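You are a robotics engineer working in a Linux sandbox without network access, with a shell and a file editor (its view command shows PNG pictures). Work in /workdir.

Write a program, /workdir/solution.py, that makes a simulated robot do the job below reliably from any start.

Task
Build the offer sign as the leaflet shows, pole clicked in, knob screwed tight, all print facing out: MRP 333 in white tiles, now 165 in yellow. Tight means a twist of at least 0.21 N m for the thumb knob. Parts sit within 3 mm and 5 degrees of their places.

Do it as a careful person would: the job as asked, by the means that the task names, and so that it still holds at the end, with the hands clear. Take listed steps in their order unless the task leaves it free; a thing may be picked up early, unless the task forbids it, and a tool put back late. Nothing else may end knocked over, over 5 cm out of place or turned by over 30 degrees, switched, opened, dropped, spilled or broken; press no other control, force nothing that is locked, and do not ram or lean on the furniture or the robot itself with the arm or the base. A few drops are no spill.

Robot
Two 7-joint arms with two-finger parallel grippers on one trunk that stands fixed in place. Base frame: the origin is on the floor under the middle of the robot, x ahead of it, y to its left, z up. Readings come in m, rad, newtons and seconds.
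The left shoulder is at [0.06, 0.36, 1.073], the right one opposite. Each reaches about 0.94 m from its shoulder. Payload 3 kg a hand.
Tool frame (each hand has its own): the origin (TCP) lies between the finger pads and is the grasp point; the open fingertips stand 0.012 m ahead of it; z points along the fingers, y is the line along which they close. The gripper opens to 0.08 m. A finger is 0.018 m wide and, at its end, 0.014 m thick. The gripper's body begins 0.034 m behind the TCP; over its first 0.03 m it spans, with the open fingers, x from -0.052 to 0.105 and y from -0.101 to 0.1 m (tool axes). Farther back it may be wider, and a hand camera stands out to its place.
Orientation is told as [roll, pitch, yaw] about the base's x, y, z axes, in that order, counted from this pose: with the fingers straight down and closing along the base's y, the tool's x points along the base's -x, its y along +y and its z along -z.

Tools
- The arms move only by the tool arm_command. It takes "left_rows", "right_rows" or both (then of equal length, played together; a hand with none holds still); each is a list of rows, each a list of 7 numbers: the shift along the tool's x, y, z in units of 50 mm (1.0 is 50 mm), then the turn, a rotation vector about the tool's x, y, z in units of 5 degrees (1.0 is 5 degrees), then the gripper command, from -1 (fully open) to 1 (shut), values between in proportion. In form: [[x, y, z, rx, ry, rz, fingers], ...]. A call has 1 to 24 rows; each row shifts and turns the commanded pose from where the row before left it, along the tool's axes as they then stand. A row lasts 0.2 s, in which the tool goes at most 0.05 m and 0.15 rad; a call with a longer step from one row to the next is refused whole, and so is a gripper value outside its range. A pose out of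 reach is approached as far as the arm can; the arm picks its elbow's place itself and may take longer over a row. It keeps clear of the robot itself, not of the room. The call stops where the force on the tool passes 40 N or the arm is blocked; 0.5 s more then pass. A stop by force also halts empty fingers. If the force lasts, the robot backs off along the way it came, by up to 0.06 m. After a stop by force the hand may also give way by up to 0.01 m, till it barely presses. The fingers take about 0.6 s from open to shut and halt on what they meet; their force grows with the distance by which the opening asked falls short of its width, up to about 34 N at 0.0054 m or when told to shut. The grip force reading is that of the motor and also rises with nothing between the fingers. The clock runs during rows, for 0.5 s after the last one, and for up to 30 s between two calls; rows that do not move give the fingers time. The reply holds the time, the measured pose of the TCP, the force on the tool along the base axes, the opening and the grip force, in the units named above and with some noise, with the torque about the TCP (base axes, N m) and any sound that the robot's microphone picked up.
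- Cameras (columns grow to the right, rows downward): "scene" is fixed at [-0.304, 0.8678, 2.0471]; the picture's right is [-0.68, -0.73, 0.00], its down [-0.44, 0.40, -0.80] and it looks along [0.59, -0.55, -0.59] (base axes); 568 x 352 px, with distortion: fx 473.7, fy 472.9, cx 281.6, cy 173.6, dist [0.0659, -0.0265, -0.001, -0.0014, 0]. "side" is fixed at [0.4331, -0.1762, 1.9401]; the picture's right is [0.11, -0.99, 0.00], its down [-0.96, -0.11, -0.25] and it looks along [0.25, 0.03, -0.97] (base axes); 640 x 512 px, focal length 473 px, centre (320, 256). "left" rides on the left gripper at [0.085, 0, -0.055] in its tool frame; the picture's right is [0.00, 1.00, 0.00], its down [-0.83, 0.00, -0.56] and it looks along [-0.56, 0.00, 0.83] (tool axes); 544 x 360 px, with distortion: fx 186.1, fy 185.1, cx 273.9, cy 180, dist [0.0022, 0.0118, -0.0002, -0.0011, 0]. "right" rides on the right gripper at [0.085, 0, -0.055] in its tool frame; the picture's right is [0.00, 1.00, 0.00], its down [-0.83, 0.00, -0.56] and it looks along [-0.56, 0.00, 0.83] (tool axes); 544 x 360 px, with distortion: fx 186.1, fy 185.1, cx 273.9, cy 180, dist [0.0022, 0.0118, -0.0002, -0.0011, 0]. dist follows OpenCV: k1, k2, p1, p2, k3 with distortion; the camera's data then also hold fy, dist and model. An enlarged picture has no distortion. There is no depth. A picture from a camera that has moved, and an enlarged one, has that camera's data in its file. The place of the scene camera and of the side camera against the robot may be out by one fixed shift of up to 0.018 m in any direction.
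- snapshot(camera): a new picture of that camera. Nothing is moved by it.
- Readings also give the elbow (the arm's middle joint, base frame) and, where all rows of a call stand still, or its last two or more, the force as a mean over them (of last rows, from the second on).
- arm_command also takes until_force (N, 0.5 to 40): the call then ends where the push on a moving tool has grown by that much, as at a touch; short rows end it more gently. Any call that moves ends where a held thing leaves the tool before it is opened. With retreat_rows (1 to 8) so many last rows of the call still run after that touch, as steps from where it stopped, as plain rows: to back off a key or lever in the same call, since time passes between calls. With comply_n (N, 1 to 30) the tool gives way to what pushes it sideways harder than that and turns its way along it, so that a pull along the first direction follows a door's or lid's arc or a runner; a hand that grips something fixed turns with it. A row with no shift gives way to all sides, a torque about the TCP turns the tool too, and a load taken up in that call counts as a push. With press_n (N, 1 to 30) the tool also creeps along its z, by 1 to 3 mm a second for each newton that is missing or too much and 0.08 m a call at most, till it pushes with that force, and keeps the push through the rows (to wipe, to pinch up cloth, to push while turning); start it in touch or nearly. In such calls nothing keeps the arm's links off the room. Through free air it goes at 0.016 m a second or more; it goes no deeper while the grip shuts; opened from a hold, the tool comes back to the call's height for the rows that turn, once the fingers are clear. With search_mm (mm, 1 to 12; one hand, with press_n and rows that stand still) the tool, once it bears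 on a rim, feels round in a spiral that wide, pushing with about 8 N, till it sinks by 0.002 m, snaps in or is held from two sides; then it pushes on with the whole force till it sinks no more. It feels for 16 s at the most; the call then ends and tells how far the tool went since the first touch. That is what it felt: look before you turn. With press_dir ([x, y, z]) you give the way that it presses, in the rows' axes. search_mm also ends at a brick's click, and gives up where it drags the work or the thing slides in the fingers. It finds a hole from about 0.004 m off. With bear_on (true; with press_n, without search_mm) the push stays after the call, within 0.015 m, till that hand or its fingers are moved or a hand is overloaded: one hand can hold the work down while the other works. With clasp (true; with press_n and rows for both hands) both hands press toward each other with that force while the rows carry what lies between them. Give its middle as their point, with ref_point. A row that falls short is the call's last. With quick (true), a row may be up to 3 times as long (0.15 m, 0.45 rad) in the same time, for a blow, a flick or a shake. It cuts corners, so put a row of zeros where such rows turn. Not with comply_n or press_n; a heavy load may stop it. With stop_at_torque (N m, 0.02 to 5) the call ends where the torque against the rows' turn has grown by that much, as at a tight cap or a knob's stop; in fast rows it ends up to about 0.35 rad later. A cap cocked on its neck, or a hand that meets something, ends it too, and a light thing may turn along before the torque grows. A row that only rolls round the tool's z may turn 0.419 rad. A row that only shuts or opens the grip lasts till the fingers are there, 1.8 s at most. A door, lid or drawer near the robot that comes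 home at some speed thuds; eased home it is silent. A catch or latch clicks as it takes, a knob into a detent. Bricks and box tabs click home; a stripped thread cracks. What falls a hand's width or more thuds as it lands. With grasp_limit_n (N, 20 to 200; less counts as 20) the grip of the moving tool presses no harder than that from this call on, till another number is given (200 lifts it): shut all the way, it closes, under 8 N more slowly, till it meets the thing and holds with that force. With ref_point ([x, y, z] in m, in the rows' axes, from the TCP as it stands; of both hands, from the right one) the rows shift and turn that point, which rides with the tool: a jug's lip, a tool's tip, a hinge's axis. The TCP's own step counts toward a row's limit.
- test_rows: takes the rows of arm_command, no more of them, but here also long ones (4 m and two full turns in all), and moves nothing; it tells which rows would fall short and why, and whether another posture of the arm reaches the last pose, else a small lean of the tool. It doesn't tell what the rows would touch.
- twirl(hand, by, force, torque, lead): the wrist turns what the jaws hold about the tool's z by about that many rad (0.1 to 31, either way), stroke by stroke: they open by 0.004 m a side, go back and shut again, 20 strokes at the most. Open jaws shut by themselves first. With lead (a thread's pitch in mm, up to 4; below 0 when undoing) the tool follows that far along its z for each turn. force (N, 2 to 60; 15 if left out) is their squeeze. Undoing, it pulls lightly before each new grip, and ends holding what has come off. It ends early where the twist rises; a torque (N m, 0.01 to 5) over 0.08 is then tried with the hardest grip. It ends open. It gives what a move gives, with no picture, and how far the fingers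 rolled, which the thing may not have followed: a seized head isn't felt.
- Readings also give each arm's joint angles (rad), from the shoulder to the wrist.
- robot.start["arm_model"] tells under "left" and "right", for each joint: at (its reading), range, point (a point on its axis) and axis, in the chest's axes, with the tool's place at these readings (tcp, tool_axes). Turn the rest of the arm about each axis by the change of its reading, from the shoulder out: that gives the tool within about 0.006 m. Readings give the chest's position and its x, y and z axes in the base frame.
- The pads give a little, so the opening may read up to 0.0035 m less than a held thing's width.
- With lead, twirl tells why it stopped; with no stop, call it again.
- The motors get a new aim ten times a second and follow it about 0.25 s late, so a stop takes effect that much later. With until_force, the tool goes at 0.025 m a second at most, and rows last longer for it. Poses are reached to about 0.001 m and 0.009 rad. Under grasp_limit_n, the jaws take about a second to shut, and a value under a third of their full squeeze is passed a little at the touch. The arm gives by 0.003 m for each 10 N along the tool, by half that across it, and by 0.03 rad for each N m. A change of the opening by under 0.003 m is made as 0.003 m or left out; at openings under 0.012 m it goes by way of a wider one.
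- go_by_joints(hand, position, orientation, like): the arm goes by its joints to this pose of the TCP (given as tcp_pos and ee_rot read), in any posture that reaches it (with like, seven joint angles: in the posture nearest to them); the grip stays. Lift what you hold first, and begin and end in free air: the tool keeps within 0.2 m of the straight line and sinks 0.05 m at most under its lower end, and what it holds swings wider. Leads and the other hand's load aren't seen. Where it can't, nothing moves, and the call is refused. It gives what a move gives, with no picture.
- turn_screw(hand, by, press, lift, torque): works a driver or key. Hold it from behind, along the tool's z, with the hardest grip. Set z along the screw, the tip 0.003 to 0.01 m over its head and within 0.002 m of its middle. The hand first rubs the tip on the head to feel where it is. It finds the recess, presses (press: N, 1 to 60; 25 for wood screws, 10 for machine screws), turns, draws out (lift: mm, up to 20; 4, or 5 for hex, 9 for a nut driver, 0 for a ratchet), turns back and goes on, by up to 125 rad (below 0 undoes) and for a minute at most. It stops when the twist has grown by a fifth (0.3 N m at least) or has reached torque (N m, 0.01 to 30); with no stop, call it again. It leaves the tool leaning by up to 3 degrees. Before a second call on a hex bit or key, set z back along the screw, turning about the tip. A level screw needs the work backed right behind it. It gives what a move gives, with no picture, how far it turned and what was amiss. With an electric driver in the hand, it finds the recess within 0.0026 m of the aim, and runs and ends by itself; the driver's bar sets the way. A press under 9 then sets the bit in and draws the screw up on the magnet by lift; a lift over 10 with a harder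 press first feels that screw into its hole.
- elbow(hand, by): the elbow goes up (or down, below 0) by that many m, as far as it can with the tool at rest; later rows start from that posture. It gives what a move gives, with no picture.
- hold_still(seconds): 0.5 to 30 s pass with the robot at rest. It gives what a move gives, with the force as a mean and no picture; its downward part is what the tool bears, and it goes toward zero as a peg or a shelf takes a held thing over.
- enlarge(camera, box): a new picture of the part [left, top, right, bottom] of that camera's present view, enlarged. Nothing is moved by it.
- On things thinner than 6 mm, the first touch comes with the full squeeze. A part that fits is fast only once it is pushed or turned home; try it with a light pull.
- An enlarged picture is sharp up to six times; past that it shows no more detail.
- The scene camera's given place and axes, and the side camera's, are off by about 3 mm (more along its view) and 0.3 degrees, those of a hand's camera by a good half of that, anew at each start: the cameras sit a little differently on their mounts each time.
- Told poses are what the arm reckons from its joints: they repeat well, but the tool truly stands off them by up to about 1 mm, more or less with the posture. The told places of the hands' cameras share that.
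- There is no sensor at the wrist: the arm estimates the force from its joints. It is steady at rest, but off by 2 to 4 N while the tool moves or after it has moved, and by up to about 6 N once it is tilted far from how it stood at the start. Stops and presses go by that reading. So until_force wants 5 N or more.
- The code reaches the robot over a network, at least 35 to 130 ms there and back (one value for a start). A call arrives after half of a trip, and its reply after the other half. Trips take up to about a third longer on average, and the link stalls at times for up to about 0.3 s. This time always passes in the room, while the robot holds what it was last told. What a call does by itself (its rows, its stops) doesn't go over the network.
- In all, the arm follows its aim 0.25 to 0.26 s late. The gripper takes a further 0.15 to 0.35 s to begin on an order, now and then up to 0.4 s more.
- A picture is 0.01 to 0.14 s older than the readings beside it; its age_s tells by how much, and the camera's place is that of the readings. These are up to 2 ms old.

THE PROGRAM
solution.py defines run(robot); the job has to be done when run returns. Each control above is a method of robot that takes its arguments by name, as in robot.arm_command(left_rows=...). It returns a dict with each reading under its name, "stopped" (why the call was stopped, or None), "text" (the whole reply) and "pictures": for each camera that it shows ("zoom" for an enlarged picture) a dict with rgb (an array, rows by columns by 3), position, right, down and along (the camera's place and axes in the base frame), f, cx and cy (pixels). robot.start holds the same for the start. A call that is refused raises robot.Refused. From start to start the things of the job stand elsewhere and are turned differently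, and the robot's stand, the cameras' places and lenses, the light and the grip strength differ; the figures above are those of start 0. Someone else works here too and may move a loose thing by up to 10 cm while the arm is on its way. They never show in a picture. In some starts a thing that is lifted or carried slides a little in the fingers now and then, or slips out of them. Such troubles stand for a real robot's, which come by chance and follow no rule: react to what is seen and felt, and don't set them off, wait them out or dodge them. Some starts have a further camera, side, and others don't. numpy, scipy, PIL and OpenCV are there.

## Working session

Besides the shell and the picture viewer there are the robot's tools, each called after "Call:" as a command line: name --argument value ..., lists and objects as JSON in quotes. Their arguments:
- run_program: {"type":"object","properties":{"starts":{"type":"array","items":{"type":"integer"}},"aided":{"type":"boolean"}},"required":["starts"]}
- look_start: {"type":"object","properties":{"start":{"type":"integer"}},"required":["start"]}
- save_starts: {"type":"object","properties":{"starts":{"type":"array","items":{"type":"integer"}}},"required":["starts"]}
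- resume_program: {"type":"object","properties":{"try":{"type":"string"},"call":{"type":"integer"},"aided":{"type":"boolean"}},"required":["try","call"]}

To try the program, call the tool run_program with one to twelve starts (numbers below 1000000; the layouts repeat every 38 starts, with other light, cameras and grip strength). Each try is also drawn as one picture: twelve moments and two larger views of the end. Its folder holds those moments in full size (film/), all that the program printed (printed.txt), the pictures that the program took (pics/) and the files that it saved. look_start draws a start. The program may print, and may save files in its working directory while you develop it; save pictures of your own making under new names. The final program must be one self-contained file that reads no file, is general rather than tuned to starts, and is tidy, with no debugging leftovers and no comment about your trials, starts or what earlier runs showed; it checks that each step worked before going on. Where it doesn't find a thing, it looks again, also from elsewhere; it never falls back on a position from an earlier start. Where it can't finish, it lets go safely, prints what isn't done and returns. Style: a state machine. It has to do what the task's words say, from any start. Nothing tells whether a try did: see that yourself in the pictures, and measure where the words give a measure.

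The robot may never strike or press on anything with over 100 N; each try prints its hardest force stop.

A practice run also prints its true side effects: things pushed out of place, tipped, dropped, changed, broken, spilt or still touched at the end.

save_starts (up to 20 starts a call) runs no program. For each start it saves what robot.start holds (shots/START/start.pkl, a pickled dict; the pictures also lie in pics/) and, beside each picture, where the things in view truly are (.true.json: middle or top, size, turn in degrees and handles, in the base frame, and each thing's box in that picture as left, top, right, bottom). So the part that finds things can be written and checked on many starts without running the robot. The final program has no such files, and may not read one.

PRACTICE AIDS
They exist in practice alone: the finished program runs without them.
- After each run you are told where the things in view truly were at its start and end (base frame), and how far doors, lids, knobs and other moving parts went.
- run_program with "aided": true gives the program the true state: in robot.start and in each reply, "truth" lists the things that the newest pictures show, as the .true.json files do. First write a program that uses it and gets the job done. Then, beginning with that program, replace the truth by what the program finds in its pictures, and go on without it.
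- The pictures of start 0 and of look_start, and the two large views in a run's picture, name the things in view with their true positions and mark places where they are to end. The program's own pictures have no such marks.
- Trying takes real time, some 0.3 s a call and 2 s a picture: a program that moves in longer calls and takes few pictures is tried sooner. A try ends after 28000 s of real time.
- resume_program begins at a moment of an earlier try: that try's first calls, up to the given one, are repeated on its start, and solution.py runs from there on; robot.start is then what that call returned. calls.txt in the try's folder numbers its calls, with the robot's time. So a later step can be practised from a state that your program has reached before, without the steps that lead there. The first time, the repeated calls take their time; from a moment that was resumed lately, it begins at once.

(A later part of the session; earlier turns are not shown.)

```bash
cd /workdir && cat src/70_eyes.py
```

```text
# ---------------------------------------------------------------------------
# Looking: where to stand, how to find a thing, and how to measure it.
# ---------------------------------------------------------------------------

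HINT = 0.16
SURVEY_STANDS = [(0.52, 0.25), (0.47, 0.36), (0.5, 0.17)]
# How far a thing may stand off its believed pose: mm along, and degrees about, the base axes.
SWAY = {FOOT: ((4, 4, 0.5), (0, 0, 2)), POLE: ((4, 4, 0.7), (0.7, 0.7, 2)), FRAME: ((4, 4, 3), (2, 2, 2)),
        KNOB: ((4, 4, 0.6), (0, 0, 4)), RACK: ((4, 4, 0.5), (0, 0, 1.5)), HOLDER: ((4, 4, 0.5), (0, 0, 1.5)),
        **{shape: ((3, 3, 1), (1, 1, 1.5)) for shape in CARDS}}


def shows(thing, match, expected=True):
    """Whether a match is good enough.  The large parts have many faint edges."""
    if thing.shape.size > 0.1:
        return match.score > (0.28 if expected else 0.36)
    return match.score > (0.33 if expected else 0.5 if thing.fallen else 0.42)


class Eyes:
    """Keeps the world up to date with what the hands' cameras see."""

    def __init__(self, world):
        self.world, self.arms = world, world.arms
        self.chance = np.random.default_rng(0)

    def park(self, arm):
        """Takes an arm to its rest, and there into its usual posture if it has lost that."""
        if arm.contorted():
            with suppress(NoWay):
                arm.go(*self.world.route(arm, nudged(arm.aim, (arm.rest - arm.aim)[:3, 3])))
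            if distance(arm.pose, arm.rest) < 0.15:
                arm.unwind()
        if distance(arm.pose, arm.rest) > 0.02:
            arm.go(*self.world.route(arm, arm.rest))

    def travel(self, arm, goal):
        """Takes an arm to a pose, with the other one out of the way."""
        self.park(self.world.other(arm))
        if arm.contorted():
            self.park(arm)
        arm.go(*self.world.route(arm, goal))

    def stands(self, arms, points, span, slant, yaw, floor, blockers, seen=()):
        """Arms and poses from which a camera shows the points, with the hand above the floor; the best first."""
        world, stands = self.world, []
        target = (points.min(axis=0) + points.max(axis=0)) / 2
        for arm, extra, more_slant, more_yaw in product(arms, (0, 0.06, 0.12), (0, -12, 12, 24), (0, 25, -25, 50, -50)):
            pose = arm.viewpoint(target, span + extra, (slant + more_slant) * DEG, (yaw + more_yaw) * DEG)
            if arm.reaches(pose, 0.015) and world.lowest(arm, pose) > floor:
                eye = arm.camera(pose)[:3, 3]
                covered = np.any([shape.hides(place, eye, points) for shape, place in blockers], axis=0).mean()
                alike = sum(np.linalg.norm(unit(view.eye - target) - unit(eye - target)) < 0.35 for view in seen)
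                cost = (2 * covered + alike + 4 * extra + abs(more_slant) / 100 + abs(more_yaw) / 200
                        + 0.4 * distance(arm.pose, pose) + 0.5 * bool(world.load_of(arm)))
                stands.append((cost, arm, pose))
        return [stand[1:] for stand in sorted(stands, key=lambda stand: stand[0])]

    def stand_over(self, points, span, slant=32, yaw=0, floor=0.0, hidden=(), seen=()):
        """Brings a camera to where it shows the points well, and otherwise than the views seen.  Gives its arm."""
        world = self.world
        for arm, pose in self.stands(self.arms, points, span, slant, yaw, floor, world.bodies(*hidden), seen):
            if world.room(arm, pose, max(arm.gap, arm.opening)) > SAFE_GAP - MM:
                self.travel(arm, pose)
                return arm
        raise NoWay("no camera can be brought there")

    def view_of(self, thing):
        """A view of a thing from close by, and of a card's face.  If need be, a camera is brought there."""
        def shows_well(arm):
            sight = carry(invert(thing.pose), arm.camera()[:3, 3]) - thing.shape.middle
            edge_on = thing.shape in CARDS and abs(unit(sight)[1]) < 0.35
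            return np.linalg.norm(sight) < 0.4 and arm.faces(thing.corners) and not edge_on

        ready = sorted(filter(shows_well, self.arms), key=lambda arm: distance(arm.camera(), thing.pose))
        arm = ready[0] if ready else self.stand_over(thing.corners, 0.14 + thing.shape.size, 45, hidden=[thing])
        return self.look_past(arm, thing.corners, 0.02)

    def look_past(self, arm, points, margin):
        """A view of the points, in which the other hand may stand."""
        view, other = arm.look_at(points, margin), self.world.other(arm)
        view.blockers += [(finger_shape(round(other.gap / MM)), other.pose), (HAND, other.pose)]
        return view

    def side_view(self, holder, seat):
        """The other camera's view of a held part over its seat, set right by the seat's base; or None.

        A part can slide only between the pads, so the view is taken along the line on which the fingers close."""
        world = self.world
        arm, part, base = world.other(holder), world.load_of(holder), seat.base
        across = holder.pose[:3, 1] * np.sign(holder.pose[:3, 1] @ (1, -arm.handedness, 0))
        yaw = float(np.clip(math.atan2(across[1], across[0]) / DEG, -65, 65))
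        points = np.vstack([part.edges_near(seat.mouth, 0.2 if part is world.pole else 0.08), base.edges_near(seat.mouth, 0.04)])
        blockers = world.bodies(part) + world.arm_bodies(holder, holder.pose, holder.gap)
        stands = [pose for _, pose in self.stands([arm], points, 0.27, 60, yaw, 0.0, blockers)]
        for pose in islice((pose for pose in stands if world.leeway(arm, pose, arm.gap) > SAFE_GAP - MM), 3):
            with suppress(NoWay):
                arm.go(*world.route(arm, pose))
                view = self.look_past(arm, points, 0.02)
                freedom = np.hstack([freedoms(view.camera, (4, 4, 0.5)), freedoms(rotation=(0.5, 0.5, 0.7))])
                match = self.match(base, [view], freedom, seat.mouth)
                if shows(base, match):
                    view.camera = nudged(view.camera, seat.mouth - carry(match.pose @ invert(base.pose), seat.mouth))
                    return view
        return None

    def sway(self, thing, share=1.0):
        move, rotation = SWAY[thing.shape]
        if thing is self.world.frame and self.world.knob.fast:
            move, rotation = (4, 4, 1.5), (0.5, 0.5, 2)
        return freedoms(np.eye(4), move, rotation) * share

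    def match(self, thing, views, freedom, pivot=None):
        world = self.world
        parts = world.family(thing) if thing is world.rack else [thing]
        return fit(world.whole(thing) if parts[1:] else thing.shape, thing.pose, views, freedom, world.bodies(*parts), pivot)

    def measure(self, thing, views, freedom):
        """Fits a thing's pose to the views; gives whether it showed in them."""
        match = self.match(thing, views, freedom)
        if shows(thing, match):
            thing.pose = match.pose
        return shows(thing, match)

    def hidden(self, thing, views):
        return exposure(thing.shape, thing.pose, views, self.world.bodies(thing))[0] < 0.3

    def require(self, thing, views, freedom):
        """Measures a thing, unless others hide it.  If it does not show, it or what it sits in has to be looked for."""
        if self.measure(thing, views, freedom):
            thing.misses = 0
        elif not self.hidden(thing, views):
            thing.misses += 1
            if thing.misses % 2 or not thing.fast:
                if thing.misses % 2 == 0 and thing.seat:
                    thing.lose()
                thing.root.sure = False
                raise Setback(f"the {thing.name} is not where it was")
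        if thing.fallen and thing.shape in CARDS:
            pose = oriented(thing.shape, thing.pose, views, self.world.bodies(thing))
            if angle_between(pose, thing.pose) > 1:
                thing.attach(None, pose)
                raise Setback(f"the {thing.name} is the other way round")

    def observe(self, arm, thing, share=1.0):
        freedom = self.sway(thing, share)
        if thing.shape in CARDS and abs(arm.pose[:3, 1] @ thing.pose[:3, 1]) > 0.7:
            freedom = freedoms(thing.pose, (0.8, 3, 0.6), (1, 0.4, 1.5)) * share
        self.require(thing, [arm.look_at(thing.corners)], freedom)

    def observe_load(self, arm, views):
        """Measures how a part sits between the fingers.  It is taken to have slid only where that shows clearly.

        A view from the side has the last word on how far to its left or right the part is."""
        part, tool = self.world.load_of(arm), arm.pose
        fit_from = partial(fit, part.shape, views=views, others=self.world.bodies(part), pivot=tool[:3, 3])
        play = 2.5 if views[1:] else 0.8
        held = fit_from(part.pose, freedom=freedoms(tool, (play, 0.6, play), (0.6, 1.2, 0.6)))
        for most in (21, 84):
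            slid = max((fit_from(tool @ turn(EY, angle * DEG) @ part.offset, freedom=freedoms(tool, (7, 0.7, 7), (0.7, 4, 0.7)))
                        for angle in range(-most, most + 1, 7)), key=lambda match: match.score)
            match = slid if slid.score > held.score + 0.04 else held
            if match.score > 0.45:
                break
        if not shows(part, match):
            raise Setback(f"the {part.name} does not show in the hand")
        part.pose = match.pose
        for view in views[1:]:
            match = fit_from(part.pose, views=[view], freedom=freedoms(view.camera, (2.5, 1.5, 0)))
            if match.score > 0.4:
                part.pose = nudged(part.pose, view.camera[:3, 0] * (view.camera[:3, 0] @ (match.pose - part.pose)[:3, 3]))

    def centre_on_stud(self, views):
        """The stud has some play in the frame's hole, so the knob's seat is taken to be where the stud shows."""
        frame = self.world.frame
        pole = frame.pose @ invert(at(FRAME_ON_POLE))
        match = fit(STUD, pole, views, freedoms(move=(1.5, 1.5, 1)), self.world.bodies(self.world.pole))
        if match.score > 0.4:
            frame.pose = nudged(frame.pose, (match.pose - pole)[:3, 3] * (1, 1, 0))

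    def find(self, thing, spots, views):
        """The best match round the spots for a thing with all that sits in it."""
        world = self.world
        levels = (TABLE_TOP,) if thing in (world.rack, world.holder, world.foot) else LEVELS
        return find(world.whole(thing), ways_to_rest(thing.shape, thing.fallen), [spot[:2] for spot in spots], views,
                    world.bodies(*world.family(thing)), levels)

    def survey(self):
        """Finds the rack, by it the station, and roughly the other large things."""
        world = self.world
        for x, y in SURVEY_STANDS:
            views = []
            for arm in self.arms:
                arm.go(shift(x, arm.handedness * y, 1.17) @ turn(EY, -15 * DEG) @ DOWN)
                views += [arm.look_at([(ahead, arm.handedness * (y + aside), 0.93) for ahead in (0.55, 0.9)
                                       for aside in band], 0) for band in ((-0.3, 0.03), (-0.03, 0.3))]
            rack = self.find(world.rack, list(product(np.arange(0.5, 0.9, CELL), np.arange(0, 0.56, CELL))), views)
            if rack.score > 1.5 * HINT:
                break
        else:
            raise Setback("the tile rack is nowhere to be seen")
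        world.station.pose = world.rack.pose = rack.pose
        spots = world.table_spots(np.arange(0.2, 0.93, CELL), np.arange(-0.06, 0.27, CELL))
        for thing in (world.holder, world.foot, world.frame):
            match = self.find(thing, spots, views)
            if match.score > HINT:
                thing.pose = match.pose

    def glimpse(self, thing, target, slant, yaw):
        """Looks from afar round a point of the table, and gives the best match."""
        world = self.world
        whole, floor = world.whole(thing), self.floor_over(thing)
        spots = np.array([(target[0] + x, target[1] + y, HOLDER_TOP) for x, y in product((-CELL, 0, CELL), repeat=2)])
        arm = self.stand_over(spots + 0.015 * EZ, 0.27, slant, yaw, floor, world.family(thing))
        view = arm.look_at(np.vstack([spots, spots + whole.size * EZ]), 0.03 + whole.size / 3)
        return self.find(thing, spots, [view.without(world.bodies(thing)) if thing.fallen else view])

    def floor_over(self, thing):
        """A height above which a hand cannot touch the thing, wherever it stands."""
        return FOOT_TOP + self.world.whole(thing).corners[:, 2].max() + 0.012

    def confirm(self, thing, pose, slant, yaw):
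        """Looks closely at where a thing seems to be.  Gives whether it is there."""
        world = self.world
        family, whole = world.family(thing), world.whole(thing)
        corners = carry(pose, whole.corners)
        arm = self.stand_over(corners, 0.13 + 0.7 * whole.size, slant, yaw, self.floor_over(thing), family)
        match = self.find(thing, [carry(pose, thing.shape.middle)], [arm.look_at(corners, 0.025)])
        if match.score > HINT:
            view = arm.look_at(carry(match.pose, whole.corners))
            match = fit(whole, match.pose, [view], self.sway(thing), world.bodies(*family))
            if shows(thing, match, expected=bool(family[1:]) and near(match.pose, thing.pose, 6 * MM, 3 * DEG)):
                thing.pose, thing.sure = match.pose, True
        return thing.sure

    def look_for(self, thing, target, slant, yaw):
        """Gives whether a thing is found round a point.  If it is gone from where it just was, it is near."""
        with suppress(NoWay):
            for _ in range(2):
                match = self.glimpse(thing, target, slant, yaw)
                if match.score > HINT and (
                        self.examine(thing, match.pose) if thing.fallen else self.confirm(thing, match.pose, slant, yaw)):
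                    return True
                if match.score < 2 * HINT:
                    break
                target = carry(match.pose, thing.shape.middle)
        return False

    def views_round(self, thing, points, span, margin):
        """Views of the points from up to three sides."""
        views = []
        for slant, yaw in ((14, 0), (38, 45), (38, -45)):
            with suppress(NoWay):
                arm = self.stand_over(points, span, slant, yaw, self.floor_over(thing), [thing], views)
                views.append(arm.look_at(points, margin))
        return views

    def examine(self, part, pose):
        """Looks closely and from several sides at where a fallen part seems to be.  Gives whether it is there."""
        shape, others = part.shape, self.world.bodies(part)
        views = self.views_round(part, carry(pose, shape.corners), 0.13 + 0.7 * shape.size, 0.025)
        poses = varied(shape, carry(pose, [shape.middle]), pose[None, :3, :3], 12000, 15 * MM, self.chance)
        for pose, score in tumble(shape, poses, views, others, self.chance)[:1] if views else ():
            match = fit(shape, pose, views, slack(shape, pose) / 2, others)
            if score > 2 * HINT and shows(part, match, expected=False) and not part.doubtful(match.pose):
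                part.pose, part.sure = laid_flat(shape, match.pose), True
        return part.sure

    def look_round(self, part, target):
        """Gives whether a fallen part is found round a point: first from afar, then closely where it seems to be."""
        shape, others, tried = part.shape, self.world.bodies(part), []
        area = [(target[0] + x, target[1] + y, HOLDER_TOP + 0.015) for x, y in product((-0.1, 0, 0.1), repeat=2)]
        views = self.views_round(part, np.array([target, *area]), 0.3, 0.06 + shape.size / 3)
        if views:
            for pose, score in tumble(shape, scatter(shape, target, 0.18, views, others, self.chance), views, others, self.chance):
                middle = carry(pose, shape.middle)
                fresh = all(np.linalg.norm(middle - each) > 0.03 for each in tried) and not part.doubtful(pose)
                if fresh and score > 1.3 * HINT and len(tried) < 3:
                    tried.append(middle)
                    if self.examine(part, pose):
                        return True
        return False

    def look_in(self, part, seat):
        """Gives whether a part that was lost sits in this seat."""
        world = self.world
        with world.supposing():
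            part.attach(seat.base, seat.offsets[0], seat)
            there = self.measure(part, [self.view_of(part)], freedoms(move=(2, 2, 6), rotation=(2, 2, 2)))
            offset = part.offset
        if there:
            part.attach(seat.base, offset, seat)
        return there

    def hunt(self, thing, most=None):
        """Looks for a thing round where it was, and then all over the table, from several sides."""
        world = self.world
        for arm in self.arms:
            lack = self.floor_over(thing) - world.lowest(arm, arm.pose)
            if lack > 0:
                with suppress(NoWay):
                    arm.go(*world.route(arm, arm.within_reach(raised(arm.pose, lack))))
        hint = thing.middle if thing.known else carry(world.station.pose, (0.7, 0.05, 0))
        by_nearness = partial(sorted, key=lambda spot: np.linalg.norm(spot - hint))
        table = by_nearness(world.table_spots(np.arange(-0.18, 0.95, 0.22), (-0.02, 0.18)))
        sides = ((30, 0), (10, 0), (26, 45), (26, -45))
        looks = [(self.look_for, hint, *side) for side in sides if thing.known]
        if thing.fallen:
            areas = by_nearness(world.table_spots(np.arange(-0.2, 0.9, 0.26), [0.04]))
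            looks = [(self.look_round, hint), *looks[:2], *((self.look_round, area) for area in areas)]
        looks += [(self.look_for, spot, *side) for spots in (table[:5], table[5:]) for side in sides for spot in spots]
        return any(look(thing, *where) for look, *where in looks[:most])

    def read_tiles(self, slant):
        """Reads the digits of the tiles in the rack."""
        world = self.world
        tiles = [tile for tile in world.tiles if tile.base is world.rack]
        arm = self.stand_over(np.vstack([tile.corners for tile in tiles]), 0.22, slant, hidden=world.family(world.rack))
        for shape in TILES:
            row = [tile for tile in tiles if tile.shape is shape]
            view = arm.look_at(np.vstack([tile.corners for tile in row]))
            for tile in row:
                match = self.match(tile, [view], self.sway(tile, 0.6))
                if shows(tile, match):
                    tile.digit = read_digit(shape, match.pose, view) or tile.digit
```

```bash
cd /workdir && cat dev/trace.py dev/drops.py; ls runs | tail -30; ls runs/036_start123 | head -20
```

```text
import time as _time, pickle as _pickle
from PIL import Image
np.set_printoptions(precision=1,suppress=True,linewidth=200)
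_log=open('log.txt','w'); _S={'calls':0,'truth':[],'time':0,'n':0,'t0':_time.time()}
def log(*a): print(*a,file=_log,flush=True)
def ps(T): return '[%.1f %.1f %.1f] h%.1f t%.1f'%(*T[:3,3]/MM,heading_of(T)/DEG,tilt_of(T)/DEG)
def snap(name,views,items,gain=1.5):
    ims=[]
    for view in views:
        im=np.clip(view.rgb*float(gain),0,255).astype(np.uint8).copy()
        for shape,pose in items:
            p,t=shape.outline(pose,view.eye); s=view.sees(p,items)
            for u in view.project(p[s])[0]: cv2.circle(im,(int(round(u[0]*16)),int(round(u[1]*16))),10,(255,60,255),-1,cv2.LINE_AA,4)
        ims.append(cv2.resize(im,(544,358)) if im.shape[:2]!=(358,544) else im)
    _S['n']+=1; f=f'o{_S["n"]:03d}_{name.replace(" ","_")}.jpg'; Image.fromarray(np.hstack(ims)).save(f,quality=85); return f[:4]
_call=Arm.call
def call(self,control,**k):
    _S['calls']+=1; r=_call(self,control,**k); _S['time']=r.get('time',_S['time'])
    if r.get('truth'): _S['truth']=r['truth']
    extra=[l for l in r.get('text','').split('\n') if l.startswith(('heard','stopped','fingers rolled'))]
    _S['text']=[l for l in r.get('text','').split('\n') if not l.startswith(('left_','right_','time','chest'))]
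    if 'left_joint angles' in r: _S['q']={h:r[h+'_joint angles'] for h in('left','right')}
    extra=[l.replace('the force on the tool changed by as much as was asked','touch')[:60] for l in extra]
    if extra: log('      ',self.side,control,'#%d'%_S['calls'],extra,r.get(self.side+'_wrist_force'),r.get(self.side+'_finger_gap'))
    return r
Arm.call=call
def truth_error(thing,pose):
    key={'foot':'sign foot','pole':'sign pole','frame':'sign frame','knob':'thumb knob','disc':'offer disc','tile rack':'tile holder','parts holder':'sign parts holder'}.get(thing.name,thing.name).split()
    m=carry(pose,thing.shape.middle); c=[t for t in _S['truth'] if all(k in t['name'] for k in key) and 'centre' in t]
    if not c: return ''
    t=min(c,key=lambda t:np.linalg.norm(m-t['centre'])); return ' err %s h%.0f tilt%s'%((m-t['centre'])/MM,wrapped(heading_of(pose)-(t.get('yaw',0)+90)*DEG)/DEG,t.get('tilt'))
_fit=fit
def fit(*a,**k):
    _S['fit']=_fit(*a,**k); _S.setdefault('scores',[]).append(_S['fit'].score); return _S['fit']
_measure=Eyes.measure
def measure(self,thing,views,freedom):
    before=thing.pose; ok=_measure(self,thing,views,freedom); m=_S['fit']
    f=snap(thing.name,views,[(thing.shape,m.pose)])
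    log('     ',f,'fit',thing.name,'%.2f'%m.score,'moved',(carry(m.pose,thing.shape.middle)-carry(before,thing.shape.middle))/MM,'%.1fdeg'%(angle_between(before,m.pose)/DEG),truth_error(thing,m.pose),'' if ok else 'FAILED'); return ok
Eyes.measure=measure
_observe_load=Eyes.observe_load
def observe_load(self,arm,views):
    thing=self.world.load_of(arm); before=thing.pose; _S['scores']=[]
    try: _observe_load(self,arm,views)
    finally:
        f=snap('held '+thing.name,views,[thing.body]); sc=_S['scores']
        log('     ',f,'held',thing.name,len(views),'%.2f/%.2f/%.2f'%(sc[0],max(sc[1:-1]),sc[-1]),'moved',(thing.middle-carry(before,thing.shape.middle))/MM,'%.1fdeg'%(angle_between(before,thing.pose)/DEG),truth_error(thing,thing.pose))
_stud=Eyes.centre_on_stud
def centre_on_stud(self,views):
    before=self.world.frame.pose; _stud(self,views); m=_S['fit']
    log('     ',snap('stud',views,[(STUD,m.pose)]),'stud %.2f'%m.score,(m.pose-before@invert(at(FRAME_ON_POLE)))[:3,3]/MM)
Eyes.centre_on_stud=centre_on_stud
_side=Eyes.side_view
def side_view(self,holder,seat):
    v=_side(self,holder,seat); a=self.world.other(holder)
    if v is None: log('      NO SIDE VIEW %.2f'%_S['fit'].score); return v
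    f=snap('side '+seat.base.name,[v],[seat.base.body]); d=seat.mouth-v.eye
    log('     ',f,'side %.2f'%_S['fit'].score,'bias',(v.eye-a.camera()[:3,3])/MM,'span %.0f slant %.0f yaw %.0f'%(np.linalg.norm(d)/MM,math.degrees(math.acos(-unit(d)[2])),math.degrees(math.atan2(d[1],d[0])))); return v
Eyes.side_view=side_view
Eyes.observe_load=observe_load
_press=Arm.press
def press(self,force,**k):
    z=self.pose[:3,3].copy(); _press(self,force,**k); log('      press',force,k,(self.pose[:3,3]-z)/MM,_S['text'])
Arm.press=press
_go=Arm.go
def go(self,*goals,**k):
    try: _go(self,*goals,**k)
    except Setback:
        g=goals[-1]; log('      go failed',self.side,g[:3,3]/MM,'miss',(self.pose[:3,3]-g[:3,3])/MM,'%.1fdeg'%(angle_between(self.pose,g)/DEG),'spare %.0f twist %.0f swing'%(self.spare_reach(g)/MM,self.twist(g)/DEG),swing_of(g)/DEG,'q',np.round(_S['q'][self.side],2).tolist()); raise
Arm.go=go
_find=Eyes.find
def find_(self,thing,spots,views):
    t0=_time.time(); m=_find(self,thing,spots,views)
    if thing.shape in(KNOB,*CARDS,POLE):
        _S['nf']=_S.get('nf',0)+1; w=self.world
        _pickle.dump({'name':thing.name,'spots':spots,'views':[(v.rgb,v.camera,v.focal,v.centre+.5,v.white,v.blockers[0][1]) for v in views],'others':[(t.name,t.pose) for t in w.things if t.known and t not in w.family(thing)],'truth':_S['truth']},open('find%02d.pkl'%_S['nf'],'wb'))
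    if m.pose is None: log('      find',thing.name,'nothing'); return m
    f=snap('find '+thing.name,views[-2:],[(self.world.whole(thing),m.pose)])
    log('     ',f,'find',thing.name,'%.2f'%m.score,ps(m.pose),truth_error(thing,m.pose),'%.0fs'%(_time.time()-t0)); return m
Eyes.find=find_
_look_for=Eyes.look_for
def look_for(self,thing,*a):
    ok=_look_for(self,thing,*a)
    if ok or _S['fit'].score>.25: log('      look_for',thing.name,ok,'%.2f'%_S['fit'].score,truth_error(thing,_S['fit'].pose))
    return ok
Eyes.look_for=look_for
def _traced(name):
    inner=getattr(Job,name)
    def outer(self,*a):
        note=''
        if name=='approach':
            m=self.move; z=(m.part.pose@m.grip.pose)[:3,2]; note='%s %s %s lean %.0f cost %.2f -> %s'%(m.arm.side,m.part.name,m.part.digit or '',math.degrees(math.acos(min(1,-z[2]))),m.cost,m.seat.base.name if m.seat else 'FISH')+(' MAKESHIFT at %s y%s z%s w%.0f put lean %.0f'%(m.grip.pose[:3,3]/MM,m.grip.pose[:3,1],m.grip.pose[:3,2],m.grip.width/MM,math.degrees(math.acos(min(1,-(m.seat.goal(m.offset)@m.grip.pose)[2,2]))) if m.seat else 0) if m.grip.cost>2 else '')
        if name=='search': note=a[0].name
        if name=='drag': note=self.pull/MM
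        if name not in('choose','secure','plan_move'): log('#%d %.0fs/%.0fs'%(_S['calls'],_S['time'],_time.time()-_S['t0']),name,note)
        if name=='choose':
            _S['saves']=_S.get('saves',{}); _S['saves'][_S['calls']]=1; save(self,'state%04d.pkl'%_S['calls'])
        try: r=inner(self,*a)
        except Setback as e: log('   SETBACK',e,'height %.1f'%(self.height()/MM) if name=='insert' else ''); raise
        if name=='grasp': log('      gap %.1f'%(self.move.arm.gap/MM))
        if name=='insert': log('      height %.1f'%(self.height()/MM),self.move.arm.force)
        if name=='read_tiles': log('      ',[t.digit for t in self.world.tiles])
        if name=='verify': p=self.world.occupant(self.step.seat); a,b,c=p.seat.misfit(p.offset); log('      misfit %.1f %.1f %.1f'%(a/MM,b/MM,c/DEG))
        return r
    outer.__name__=name; setattr(Job,name,outer)
for _n in 'calibrate choose survey search read_tiles plan_pull plan_move approach grasp drag carry align insert click release lay_down secure tighten press_home verify inspect recover give_up finish'.split():
    if hasattr(Job,_n): _traced(_n)
_tumble=tumble
def tumble(shape,poses,views,others,chance):
    t0=_time.time(); ms=_tumble(shape,poses,views,others,chance); thing=_S['sought']; w=_S['world']; _S['nt']=_S.get('nt',0)+1
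    _pickle.dump({'name':thing.name,'digit':thing.digit,'far':len(poses)>20000,'target':_S['target'],'first':poses[0],'views':[(v.rgb,v.camera,v.focal,v.centre+.5,v.white,v.blockers[0][1]) for v in views],'others':[(t.name,t.pose) for t in w.things if t.known and t is not thing],'truth':_S['truth']},open('tum%02d.pkl'%_S['nt'],'wb'))
    if not ms: log('      tumble nothing'); return ms
    f=snap('tumble '+thing.name,views,[(shape,ms[0].pose)])
    log('     ',f,'tum%02d'%_S['nt'],'far' if len(poses)>20000 else 'close',len(views),' '.join('%.2f'%m.score for m in ms[:4]),'at',carry(ms[0].pose,shape.middle)/MM,'y',ms[0].pose[:3,1],'z',ms[0].pose[:3,2],truth_error(thing,ms[0].pose),'%.0fs'%(_time.time()-t0)); return ms
_examine=Eyes.examine
def examine(self,part,pose):
    _S.update(sought=part,world=self.world,target=carry(pose,part.shape.middle)); return _examine(self,part,pose)
Eyes.examine=examine
_look_round=Eyes.look_round
def look_round(self,part,target):
    _S.update(sought=part,world=self.world,target=target); ok=_look_round(self,part,target)
    log('      look_round',ok,'%.2f'%_S['fit'].score,truth_error(part,part.pose) if ok else ''); return ok
Eyes.look_round=look_round
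_replan=Job.replan
def replan(self):
    r=_replan(self); log('      replan',r,self.move.seat and self.move.seat.base.name,'cost %.2f'%self.move.cost); return r
Job.replan=replan
def save(job,f):
    w=job.world; seats=[s.seat for s in job.steps]
    if any(w.load_of(a) for a in job.arms): return
    code=lambda s:None if s is None else seats.index(s) if s in seats else (w.things.index(s.base),s.offsets[0],s.entry/MM,s.tip/MM)
    _pickle.dump({'things':[dict(vars(t),shape=None,base=w.things.index(t.base) if t.base else None,seat=code(t.seat)) for t in w.things],
      'arms':[{k:v for k,v in vars(a).items() if k not in('robot','grip')} for a in job.arms],'job':{k:getattr(job,k) for k in('foot_placed','knob_sought','drags')}},open(f,'wb'))
def restore(job,f):
    d=_pickle.load(open(f,'rb')); w=job.world; seats=[s.seat for s in job.steps]
    for t,v in zip(w.things,d['things']):
        s=v['seat']; vars(t).update(v,shape=t.shape,base=None if v['base'] is None else w.things[v['base']],seat=None if s is None else seats[s] if isinstance(s,int) else Seat(w.things[s[0]],t.shape,*s[1:]))
    for a,v in zip(job.arms,d['arms']): vars(a).update(v)
    vars(job).update(d['job']); return job
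def resume(robot,start,f,call):
    robot.start=_pickle.load(open(f'/workdir/shots/{start%38}/start.pkl','rb')); job=restore(Job(robot),f); job.calibrate=job.choose; _S['calls']=call; return job
# practice only: opens the fingers in mid-carry, to exercise the recovery
import zlib as _zlib
_D={'armed':None,'todo':None}
DROP_WEIGHTS=[1,1,1,1,1,1,1,1,1,1,1]; DROP_COUNT=4
_carry=Job.carry
def carry_(self):
    if _D['todo'] is None:
        _D['rng']=np.random.default_rng(_zlib.crc32(self.arms[0].robot.start['pictures']['left']['rgb'].tobytes())); p=np.array(DROP_WEIGHTS,float)
        todo=sorted(_D['rng'].choice(11,DROP_COUNT,replace=False,p=p/p.sum()).tolist()); log('DROPS',todo); _D['todo']=[self.steps[n] for n in todo]
    if self.step in _D['todo']: _D['todo'].remove(self.step); _D['armed']=self.move.arm; _D['left']=int(_D['rng'].integers(2,13))
    try: return _carry(self)
    finally: _D['armed']=None
carry_.__name__='carry'; Job.carry=carry_
_route=World.route
def route(self,arm,goal):
    way=_route(self,arm,goal)
    if _D['armed'] is arm:
        rows=sum(max(distance(a,b)/.04,arm.turning(a,b)/.125)+1 for a,b in zip([arm.aim,*way],way)); _D['left']=min(_D['left'],max(1,int(rows*.8)))
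        log('      route rows %.0f'%rows,[(p[:3,3]/MM).round(0).tolist() for p in [arm.aim,*way]])
    return way
World.route=route
_follow=Arm.follow
def follow(self,poses,**k):
    if _D['armed'] is not self: return _follow(self,poses,**k)
    if len(poses)<_D['left']: _D['left']-=len(poses); return _follow(self,poses,**k)
    _D['armed']=None; n=_D['left']; poses=poses[:n+2]
    steps=[invert(a)@b for a,b in zip([self.aim,*poses],poses)]; wide=1-2*min(self.gap+.012,.08)/.08
    rows=[[*s[:3,3]/.05,*rotation_between(np.eye(4),s)/(5*DEG),wide if i>=n-2 else 1] for i,s in enumerate(steps)]
    self.call('arm_command',**{self.side+'_rows':np.array(rows).tolist()})
    r=self.read(self.call('arm_command',**{self.side+'_rows':[[0,0,0,0,0,0,1]]})); self.aim=poses[-1]
    log('   FORCED DROP at',poses[min(n,len(poses)-1)][:3,3]/MM,'gap',self.gap); return dict(r,stopped='the held thing left the tool')
Arm.follow=follow
_give_up=Job.give_up
def give_up(self):
    r=_give_up(self)
    if self.step not in self.steps[3:]: return r
    log('   SKIPPED',self.step.name)
    for part in self.candidates(self.step):
        if part.fallen: part.attach(None,None); part.digit='x'; part.sure=True
    gone=self.step; self.steps.remove(gone)
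    if gone.digit=='3' and sum(len(self.candidates(s)) for s in self.steps[-3:-2])<sum(s.digit=='3' and not self.done(s) for s in self.steps): return r
    return self.choose
give_up.__name__='give_up'; Job.give_up=give_up
033_start1
033_start11
033_start13
033_start19
033_start2
033_start20
033_start21
033_start24
033_start6
033_start7
033_start8
034_start81
034_start87
034_start88
034_start90
034_start94
034_start95
034_start96
034_start99
035_start87
036_start114
036_start117
036_start118
036_start121
036_start123
036_start129
036_start130
036_start132
036_start136
036_start139
calls.txt
film
film.png
find01.pkl
find02.pkl
log.txt
o001_find_tile_rack.jpg
o002_find_parts_holder.jpg
o003_find_foot.jpg
o004_find_frame.jpg
o005_find_tile_rack.jpg
o006_find_tile_rack.jpg
o007_find_parts_holder.jpg
o008_find_parts_holder.jpg
o009_find_foot.jpg
o010_find_foot.jpg
o011_find_frame.jpg
o012_find_frame.jpg
o013_find_knob.jpg
o014_find_knob.jpg
```

```bash
cd /workdir && grep -n "refused\|fell short" runs/036_start123/log.txt | head -5; n=$(grep -n "refused" runs/036_start123/log.txt | head -1 | cut -d: -f1); sed -n "$((n-40)),$((n+3))p" runs/036_start123/log.txt | cut -c1-220
```

```text
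173:   SETBACK go_by_joints was refused: it found no way there; nothing moved 
177:   SETBACK go_by_joints was refused: it found no way there; nothing moved 
181:   SETBACK go_by_joints was refused: it found no way there; nothing moved 
185:   SETBACK go_by_joints was refused: it found no way there; nothing moved 
189:   SETBACK go_by_joints was refused: it found no way there; nothing moved 
      o051 fit yellow tile 0.83 moved [-0.3 -0.4 -0.1] 0.4deg  err [ 0.2 -0.2  0.7] h0 tilt0 
      o052 fit yellow tile 0.76 moved [-0.1  0.2  0.4] 0.2deg  err [0.1 0.1 1.1] h0 tilt0 
#244 563s/861s grasp 
      gap 39.0
#248 569s/866s carry 
#251 574s/875s align 
      o053 fit frame 0.47 moved [-0.1 -0.7  0.3] 0.4deg  err [ 0.   0.2 -0.1] h-0 tilt0 
      o054 held yellow tile 1 0.78/0.78/0.62 moved [-0.7 -0.3  0.1] 0.6deg  err [-0.3 -0.4  1. ] h-0 tilt1
#259 580s/884s insert 
      height 9.5 [ 2.7 -1.3 -0.9]
#260 582s/886s release 
#262 585s/890s press_home 
#269 594s/899s verify 
      o055 fit frame 0.53 moved [ 0.2  0.2 -0.7] 0.2deg  err [ 0.2  0.4 -0.8] h-0 tilt0 
      o056 fit yellow tile 0.85 moved [-0.5 -0.3  0.6] 0.8deg  err [-0.8 -0.3 -0. ] h1 tilt1 
      misfit 0.6 0.6 0.8
#270 594s/899s approach right yellow tile 6 lean 42 cost 1.21 -> frame
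      o057 fit yellow tile 0.87 moved [-0.5 -0.4  0.5] 0.6deg  err [ 0.1 -0.2  1.3] h-0 tilt0 
      o058 fit yellow tile 0.88 moved [ 0.1  0.1 -0.1] 0.1deg  err [ 0.2 -0.   1.2] h-0 tilt0 
#277 606s/910s grasp 
      gap 38.8
#285 615s/918s carry 
      route rows 13 [[703.0, 71.0, 971.0], [633.0, 71.0, 1042.0], [635.0, -149.0, 1042.0], [705.0, -149.0, 1042.0]]
       right arm_command #287 ['heard: thud'] [-2.0, 1.5, 2.4] 0.0507
   FORCED DROP at [ 634.3  -94.2 1042.5] gap 0.0
      go failed right [ 704.6 -149.2 1042.5] miss [-70.5  18.2  -0.1] 0.5deg spare 239 twist -58 swing [  5.6 -41.6   0. ] q [-0.04, 0.08, 0.35, 2.26, -1.06, 0.16, 1.16]
   SETBACK the right arm was stopped: the held thing left the tool 
#288 620s/925s recover 
#290 623s/926s search yellow tile
      o059 fit yellow tile 0.24 moved [-0.6 -2.9 -1.6] 1.5deg  err [  5.7 -50.4  -2. ] h-0 tilt1 FAILED
      o060 fit yellow tile 0.07 moved [-1.5  1.1  3.6] 1.2deg  err [ -0.9 -55.7   4.3] h1 tilt0 FAILED
      o061 tum03 far 3 0.52 0.52 0.52 at [637.4  25.6 903. ] y [ 1.  -0.1 -0. ] z [0.1 1.  0.2]  err [-0.6  0.6  2. ] h-2 tilt79 18s
      o062 tum04 close 3 0.58 0.58 0.58 at [638.5  25.4 901.8] y [ 1.  -0.1 -0. ] z [0.1 1.  0.2]  err [0.5 0.4 0.8] h-3 tilt79 8s
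      look_round True 0.64  err [0.5 0.4 0.9] h-3 tilt79
#306 663s/993s approach right yellow tile 6 lean 59 cost 8.73 -> station MAKESHIFT at [  0.  -12.8  30.5] y[ 0. -0. -1.] z[-0.5  0.9 -0. ] w60 put lean 31
      o063 fit yellow tile 0.84 moved [-0.7 -1.1 -0. ] 0.8deg  err [-0.2 -0.7  0.8] h0 tilt79 
      o064 fit yellow tile 0.86 moved [-0.5 -0.1 -0.3] 0.1deg  err [-0.7 -0.8  0.5] h0 tilt79 
#313 684s/1007s grasp 
      gap 59.7
#319 692s/1014s carry 
   SETBACK go_by_joints was refused: it found no way there; nothing moved 
#321 697s/1020s recover 
      replan True station cost 4.69
#323 699s/1024s carry 
```

```bash
cd /workdir && n=$(grep -n "refused" runs/036_start139/log.txt | head -1 | cut -d: -f1); sed -n "$((n-22)),$((n+3))p" runs/036_start139/log.txt | cut -c1-260; echo; grep -h "go failed" runs/03[2-6]_*/log.txt | grep -v "miss \[[ -]*[0-9.]* *[-0-9.]* *[-0-9.]*\] 0\.[0-9]deg" | cut -c1-220 | head -50
```

```text
#257 613s/957s grasp 
      gap 39.2
#265 623s/967s carry 
#268 629s/976s align 
      o060 held yellow tile 1 0.92/0.92/0.23 moved [-0.4 -0.   0. ] 0.9deg  err [-0.3 -0.3  0.2] h1 tilt90
#275 634s/984s insert 
       left arm_command #276 ['stopped in row 3 (left hand): touch; the commanded pose now '] [-2.1, -1.0, 0.4] 0.0392
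      height 1.8 [-2.1 -1.   0.4]
#276 635s/986s release 
#278 638s/990s approach left yellow tile 1 lean 46 cost 7.36 -> tile rack MAKESHIFT at [ 0.  12.6 59.5] y[-1.  0. -0.] z[ 0.  -0.7 -0.7] w39 put lean 44
      o061 fit yellow tile 0.89 moved [ 0.2 -0.5  0.6] 0.6deg  err [-0.5 -0.5  0.5] h1 tilt90 
      o062 fit yellow tile 0.86 moved [-0.4  0.1  0. ] 0.3deg  err [-0.9 -0.3  0.5] h1 tilt90 
#285 648s/999s grasp 
       left arm_command #287 ['stopped in row 8 (left hand): touch; the commanded pose now '] [-1.1, -1.9, 0.8] 0.048
      gap 38.8
#289 655s/1005s carry 
      go failed left [695.7 285.8 974.2] miss [-46.5  22.2  32.2] 12.9deg spare 286 twist -126 swing [  0.3 -44.    0. ] q [2.87, -0.15, -2.6, 2.41, 0.88, -0.27, -3.65]
   SETBACK the left arm fell short 
#294 666s/1020s recover 
      replan False tile rack cost 3.72
#296 669s/1022s carry 
      go failed left [ 380.  500. 1160.] miss [ 95.3 -68.1 -56.4] 7.7deg spare 481 twist -163 swing [ -1.9 -45.    0. ] q [2.28, 0.41, -2.84, 2.53, -2.04, -0.58, -1.29]
   SETBACK go_by_joints was refused: it found no way there; nothing moved 
#300 674s/1029s recover 
      replan False tile rack cost 4.32
#302 676s/1032s carry 

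      go failed left [ 611.   -39.1 1043.3] miss [-25.4 158.1  -0.4] 1.1deg spare 184 twist 85 swing [ -0.5 -28.    0. ] q [0.37, -0.03, 0.06, 2.33, -0.5, 0.43, 0.83]
      go failed right [ 721.5  -31.4 1148.7] miss [  -6.1 -227.4  -83.6] 4.1deg spare 43 twist 22 swing [18.  -0.3  0. ] q [0.84, 0.48, -0.92, 1.66, 0.74, 1.23, -1.78]
      go failed right [ 710.7   86.  1096.6] miss [  29.8 -360.8    0.6] 8.0deg spare 39 twist -90 swing [ -2.4 -19.9   0. ] q [0.34, 0.24, -0.22, 1.81, 0.02, 0.75, 0.1]
      go failed right [ 711.7   85.9 1095.8] miss [  24.5 -295.6    1.3] 7.0deg spare 38 twist -90 swing [ -2.4 -19.9   0. ] q [0.49, 0.27, -0.28, 1.77, -0.02, 0.78, 0.24]
      go failed right [ 959.4 -360.3  914.8] miss [ 2.2 -2.7  9. ] 1.0deg spare 17 twist 124 swing [ -6.3 -39.5   0. ] q [-0.11, 1.16, 0.2, 0.88, -0.55, 0.44, -2.66]
      go failed right [ 959.5 -359.3  909.6] miss [ 2.  -2.3 10.8] 1.2deg spare 17 twist 123 swing [ -6.8 -39.5   0. ] q [-0.11, 1.17, 0.2, 0.87, -0.57, 0.44, -2.63]
      go failed right [ 959.4 -359.4  909.4] miss [ 2.8 -1.3 11.3] 1.2deg spare 17 twist 123 swing [ -7.  -39.6   0. ] q [-0.11, 1.17, 0.2, 0.87, -0.57, 0.43, -2.62]
      go failed right [ 768.7 -117.3 1096.7] miss [  66.  -315.1   79.8] 66.9deg spare 58 twist 20 swing [19.6 -3.8  0. ] q [-0.11, 0.59, 0.0, 1.04, 0.08, 1.21, -0.34]
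      go failed left [ 715.6   52.5 1136.1] miss [ 1.7 12.1  0.1] 1.4deg spare 35 twist 70 swing [ 0. -2.  0.] q [2.86, -1.06, -1.59, 1.1, -1.15, 1.74, 0.85]
      go failed right [ 738.1 -112.5 1127.8] miss [  25.5 -153.7   40.5] 51.5deg spare 19 twist 18 swing [-9.   0.7  0. ] q [0.11, 0.51, 0.07, 1.11, -0.12, 1.48, -2.21]
      go failed right [685.6 113.9 947. ] miss [ 5.2 -0.3 11.4] 1.8deg spare 3 twist -162 swing [-8.8 -1.8  0. ] q [0.67, 1.1, 0.01, 0.63, -0.14, 1.46, 2.08]
      go failed right [685.6 113.9 947. ] miss [ 3.5  1.  11. ] 1.4deg spare 3 twist -162 swing [-8.8 -1.8  0. ] q [0.74, 1.09, -0.16, 0.65, 0.0, 1.45, 2.03]
      go failed right [685.6 113.9 947. ] miss [ 3.4  0.5 10.8] 1.7deg spare 3 twist -162 swing [-8.8 -1.8  0. ] q [0.74, 1.08, -0.17, 0.68, 0.0, 1.44, 2.03]
      go failed right [685.6 113.9 947. ] miss [3.7 1.3 7.5] 1.4deg spare 3 twist -162 swing [-8.8 -1.8  0. ] q [0.74, 1.11, -0.17, 0.63, 0.02, 1.46, 2.03]
      go failed right [ 763.   -75.2 1096.5] miss [  84.2 -355.8   79.7] 70.0deg spare 59 twist 9 swing [19.  -6.1  0. ] q [-0.04, 0.62, -0.09, 1.01, 0.11, 1.17, -0.17]
      go failed left [ 693.3 -139.3 1084.8] miss [-29.6  19.5  51.1] 1.0deg spare 63 twist 69 swing [ -8.1 -26.8   0. ] q [0.3, 0.51, 0.53, 1.4, -0.58, 0.9, 0.72]
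      go failed right [ 742.8   44.2 1107.4] miss [  96.3 -219.    40.7] 15.3deg spare 60 twist 80 swing [-10.2 -33.5   0. ] q [0.19, 0.5, 0.09, 1.37, -0.3, 0.71, -2.69]
      go failed right [ 750.6   76.5 1097.2] miss [  4.1 -19.1  78.8] 1.3deg spare 63 twist -46 swing [ 15.8 -25.5   0. ] q [0.46, 0.57, 0.12, 1.18, -0.1, 0.88, 0.05]
      go failed left [ 804.1  -37.3 1106.1] miss [ 18.7 110.9  16. ] 6.9deg spare 30 twist 26 swing [-21.2 -21.2   0. ] q [2.86, -1.23, -1.57, 0.96, -1.25, 1.37, -0.08]
      go failed right [ 752.2  -64.2 1096.5] miss [  93.3 -407.4   79.9] 82.9deg spare 58 twist 16 swing [19.7 -3.6  0. ] q [0.03, 0.63, -0.29, 1.02, 0.23, 1.15, -0.18]
      go failed right [ 753.2  -62.6 1123.7] miss [-22.6 -52.1  80.1] 27.3deg spare 34 twist 100 swing [-1.6 -8.9  0. ] q [0.29, 0.52, 0.13, 1.03, -0.13, 1.52, -2.09]
      go failed right [ 711.8  -74.4 1097. ] miss [  -8.6 -302.6   80.3] 74.0deg spare 54 twist 23 swing [ 0. -0.  0.] q [0.02, 0.27, -0.06, 1.44, 0.02, 1.44, -0.34]
      go failed left [ 663.6  -80.8 1085.6] miss [-102.1  376.6   -0. ] 2.9deg spare 107 twist 87 swing [  0.4 -28.    0. ] q [-0.3, -0.35, 0.44, 2.55, 0.17, 0.44, -0.02]
      go failed right [ 646.8   28.6 1124.8] miss [  47.8 -224.8   80.1] 11.5deg spare 51 twist 90 swing [ 0. -0.  0.] q [-0.03, 0.35, 0.37, 1.27, -0.12, 1.55, -2.82]
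      go failed right [ 635.4   74.7 1120.8] miss [ -7.6 -16.6  40.4] 1.3deg spare 37 twist -4 swing [ 0. -0.  0.] q [0.25, 0.59, 0.61, 1.09, -0.32, 1.55, -0.6]
      go failed left [ 664.8  116.6 1042.4] miss [ 8.7 57.  40.2] 2.5deg spare 228 twist 56 swing [ -6.  -27.3   0. ] q [0.18, 0.08, 0.12, 2.11, -0.15, 0.48, 0.24]
      go failed right [ 725.3   36.5 1096.6] miss [  19.7 -324.6   80.3] 5.5deg spare 31 twist -70 swing [ 1.2 -9.9  0. ] q [0.16, 0.3, -0.06, 1.45, 0.0, 1.21, 0.08]
      go failed left [ 651.2   46.3 1042.6] miss [  4.1 289.1  72.1] 6.6deg spare 195 twist 85 swing [  3.4 -27.8   0. ] q [-0.0, -0.09, 0.04, 2.23, -0.04, 0.52, 0.08]
      go failed left [ 657.7  335.2 1002.2] miss [-10.4   1.5 -15. ] 53.5deg spare 192 twist -43 swing [ 0. -0.  0.] q [2.84, -0.42, -2.66, 1.74, 2.73, -0.58, -3.52]
      go failed left [ 657.7  335.2 1002.2] miss [-12.6   2.6 -17.9] 53.4deg spare 190 twist -40 swing [ 9.  0. -0.] q [2.82, -0.42, -2.64, 1.75, 2.7, -0.57, -3.55]
      go failed left [ 657.7  335.2 1002.2] miss [-13.6   2.4 -17.8] 134.0deg spare 190 twist 140 swing [ 9.  0. -0.] q [2.83, -0.42, -2.65, 1.75, 2.7, -0.58, -3.51]
      go failed left [ 657.7  335.2 1002.2] miss [-15.4   3.6 -20.2] 56.5deg spare 187 twist -37 swing [18.  0. -0.] q [2.83, -0.41, -2.64, 1.76, 2.68, -0.57, -3.53]
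      go failed left [ 657.7  335.2 1002.2] miss [-17.9   5.  -22.6] 58.3deg spare 184 twist -34 swing [27.  0. -0.] q [2.84, -0.42, -2.64, 1.77, 2.64, -0.58, -3.54]
      go failed left [ 657.7  335.2 1002.2] miss [-20.6   4.7 -24.7] 44.7deg spare 193 twist -49 swing [-18.  -0.   0.] q [2.81, -0.41, -2.63, 1.77, 2.7, -0.57, -3.66]
      go failed left [ 657.7  335.2 1002.2] miss [-21.5   3.5 -26.7] 43.6deg spare 192 twist -43 swing [ 0. -0.  0.] q [2.8, -0.42, -2.61, 1.78, 2.67, -0.57, -3.66]
      go failed left [ 657.7  335.2 1002.2] miss [-22.5   3.7 -29.1] 44.6deg spare 190 twist -40 swing [ 9.  0. -0.] q [2.8, -0.42, -2.6, 1.79, 2.64, -0.56, -3.66]
      go failed left [ 657.7  335.2 1002.2] miss [-23.    3.5 -29.1] 140.2deg spare 190 twist 140 swing [ 9.  0. -0.] q [2.86, -0.41, -2.68, 1.77, 2.71, -0.58, -3.61]
      go failed left [ 380.  500. 1160.] miss [ 231.6 -148.4 -174.6] 53.7deg spare 326 twist 21 swing [ 0. -0.  0.] q [2.77, -0.34, -2.63, 1.86, 2.77, -0.57, -3.62]
      go failed right [ 719.    -2.4 1124.5] miss [ -67.6 -163.    60.5] 2.9deg spare 39 twist 101 swing [-0.7 -9.   0. ] q [0.03, 0.1, 0.32, 1.7, -0.1, 1.2, -2.74]
      go failed right [ 769.7 -118.6 1097.4] miss [ -21.7 -221.5   39.9] 47.2deg spare 56 twist 20 swing [19.7 -3.7  0. ] q [-0.02, 0.27, 0.02, 1.61, 0.15, 1.03, -0.63]
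      go failed left [696.3 -52.9 920.5] miss [ 2.   5.1 40.7] 1.9deg spare 155 twist 83 swing [ -2.5 -46.2   0. ] q [1.29, 0.76, -0.81, 1.83, -0.16, 0.08, 0.96]
      go failed right [ 761.7 -262.3 1027.5] miss [ 2.2 -1.1 29. ] 1.4deg spare 110 twist 22 swing [16.9 -6.2  0. ] q [-0.11, 0.46, 0.22, 1.54, 0.25, 1.03, -1.25]
      go failed right [ 762.2 -261.7 1027.5] miss [ 0.4 -0.3 30. ] 0.2deg spare 109 twist 22 swing [16.9 -6.2  0. ] q [-0.24, 0.47, 0.39, 1.54, 0.13, 1.03, -1.18]
      go failed right [ 714.9 -211.9 1085. ] miss [-26.9 234.6 -54.6] 6.4deg spare 214 twist -69 swing [ -4.2 -34.7   0. ] q [0.28, 0.45, 0.35, 1.73, -0.86, 0.64, 1.18]
      go failed left [ 380.  500. 1160.] miss [ 94.3 -60.6 -62.2] 118.0deg spare 529 twist 180 swing [ -0.5 -59.4   0. ] q [-2.42, 1.24, 1.95, 2.84, -1.92, 0.52, 2.05]
      go failed right [ 733.7   32.7 1126. ] miss [  95.3 -289.    59.4] 5.2deg spare 39 twist 108 swing [  1.5 -16.9   0. ] q [-0.08, 0.61, 0.36, 1.02, -0.26, 1.24, -2.9]
      go failed right [ 732.5   31.8 1105.7] miss [ -35.9 -505.2 -155.2] 37.8deg spare 51 twist -7 swing [18.1 -8.5  0. ] q [-0.37, 0.34, 0.18, 2.03, 0.32, 0.52, -0.93]
      go failed left [ 687.9   21.5 1086.5] miss [ 11.4 376.8 -61.9] 4.4deg spare 144 twist 82 swing [  2.1 -27.9   0. ] q [-0.23, 0.16, 0.18, 2.17, 0.0, 0.34, -0.07]
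      go failed left [ 687.9  -15.9 1086.3] miss [-65.6 130.5  -0.2] 3.6deg spare 123 twist 85 swing [  2.1 -27.9   0. ] q [0.43, 0.01, 0.0, 2.16, -0.41, 0.57, 0.75]
      go failed right [ 725.8   35.2 1104.3] miss [ -64.8 -152.2  -30.8] 9.2deg spare 54 twist -5 swing [18.4 -7.8  0. ] q [0.04, 0.18, 0.32, 1.92, 0.2, 0.79, -0.78]
```

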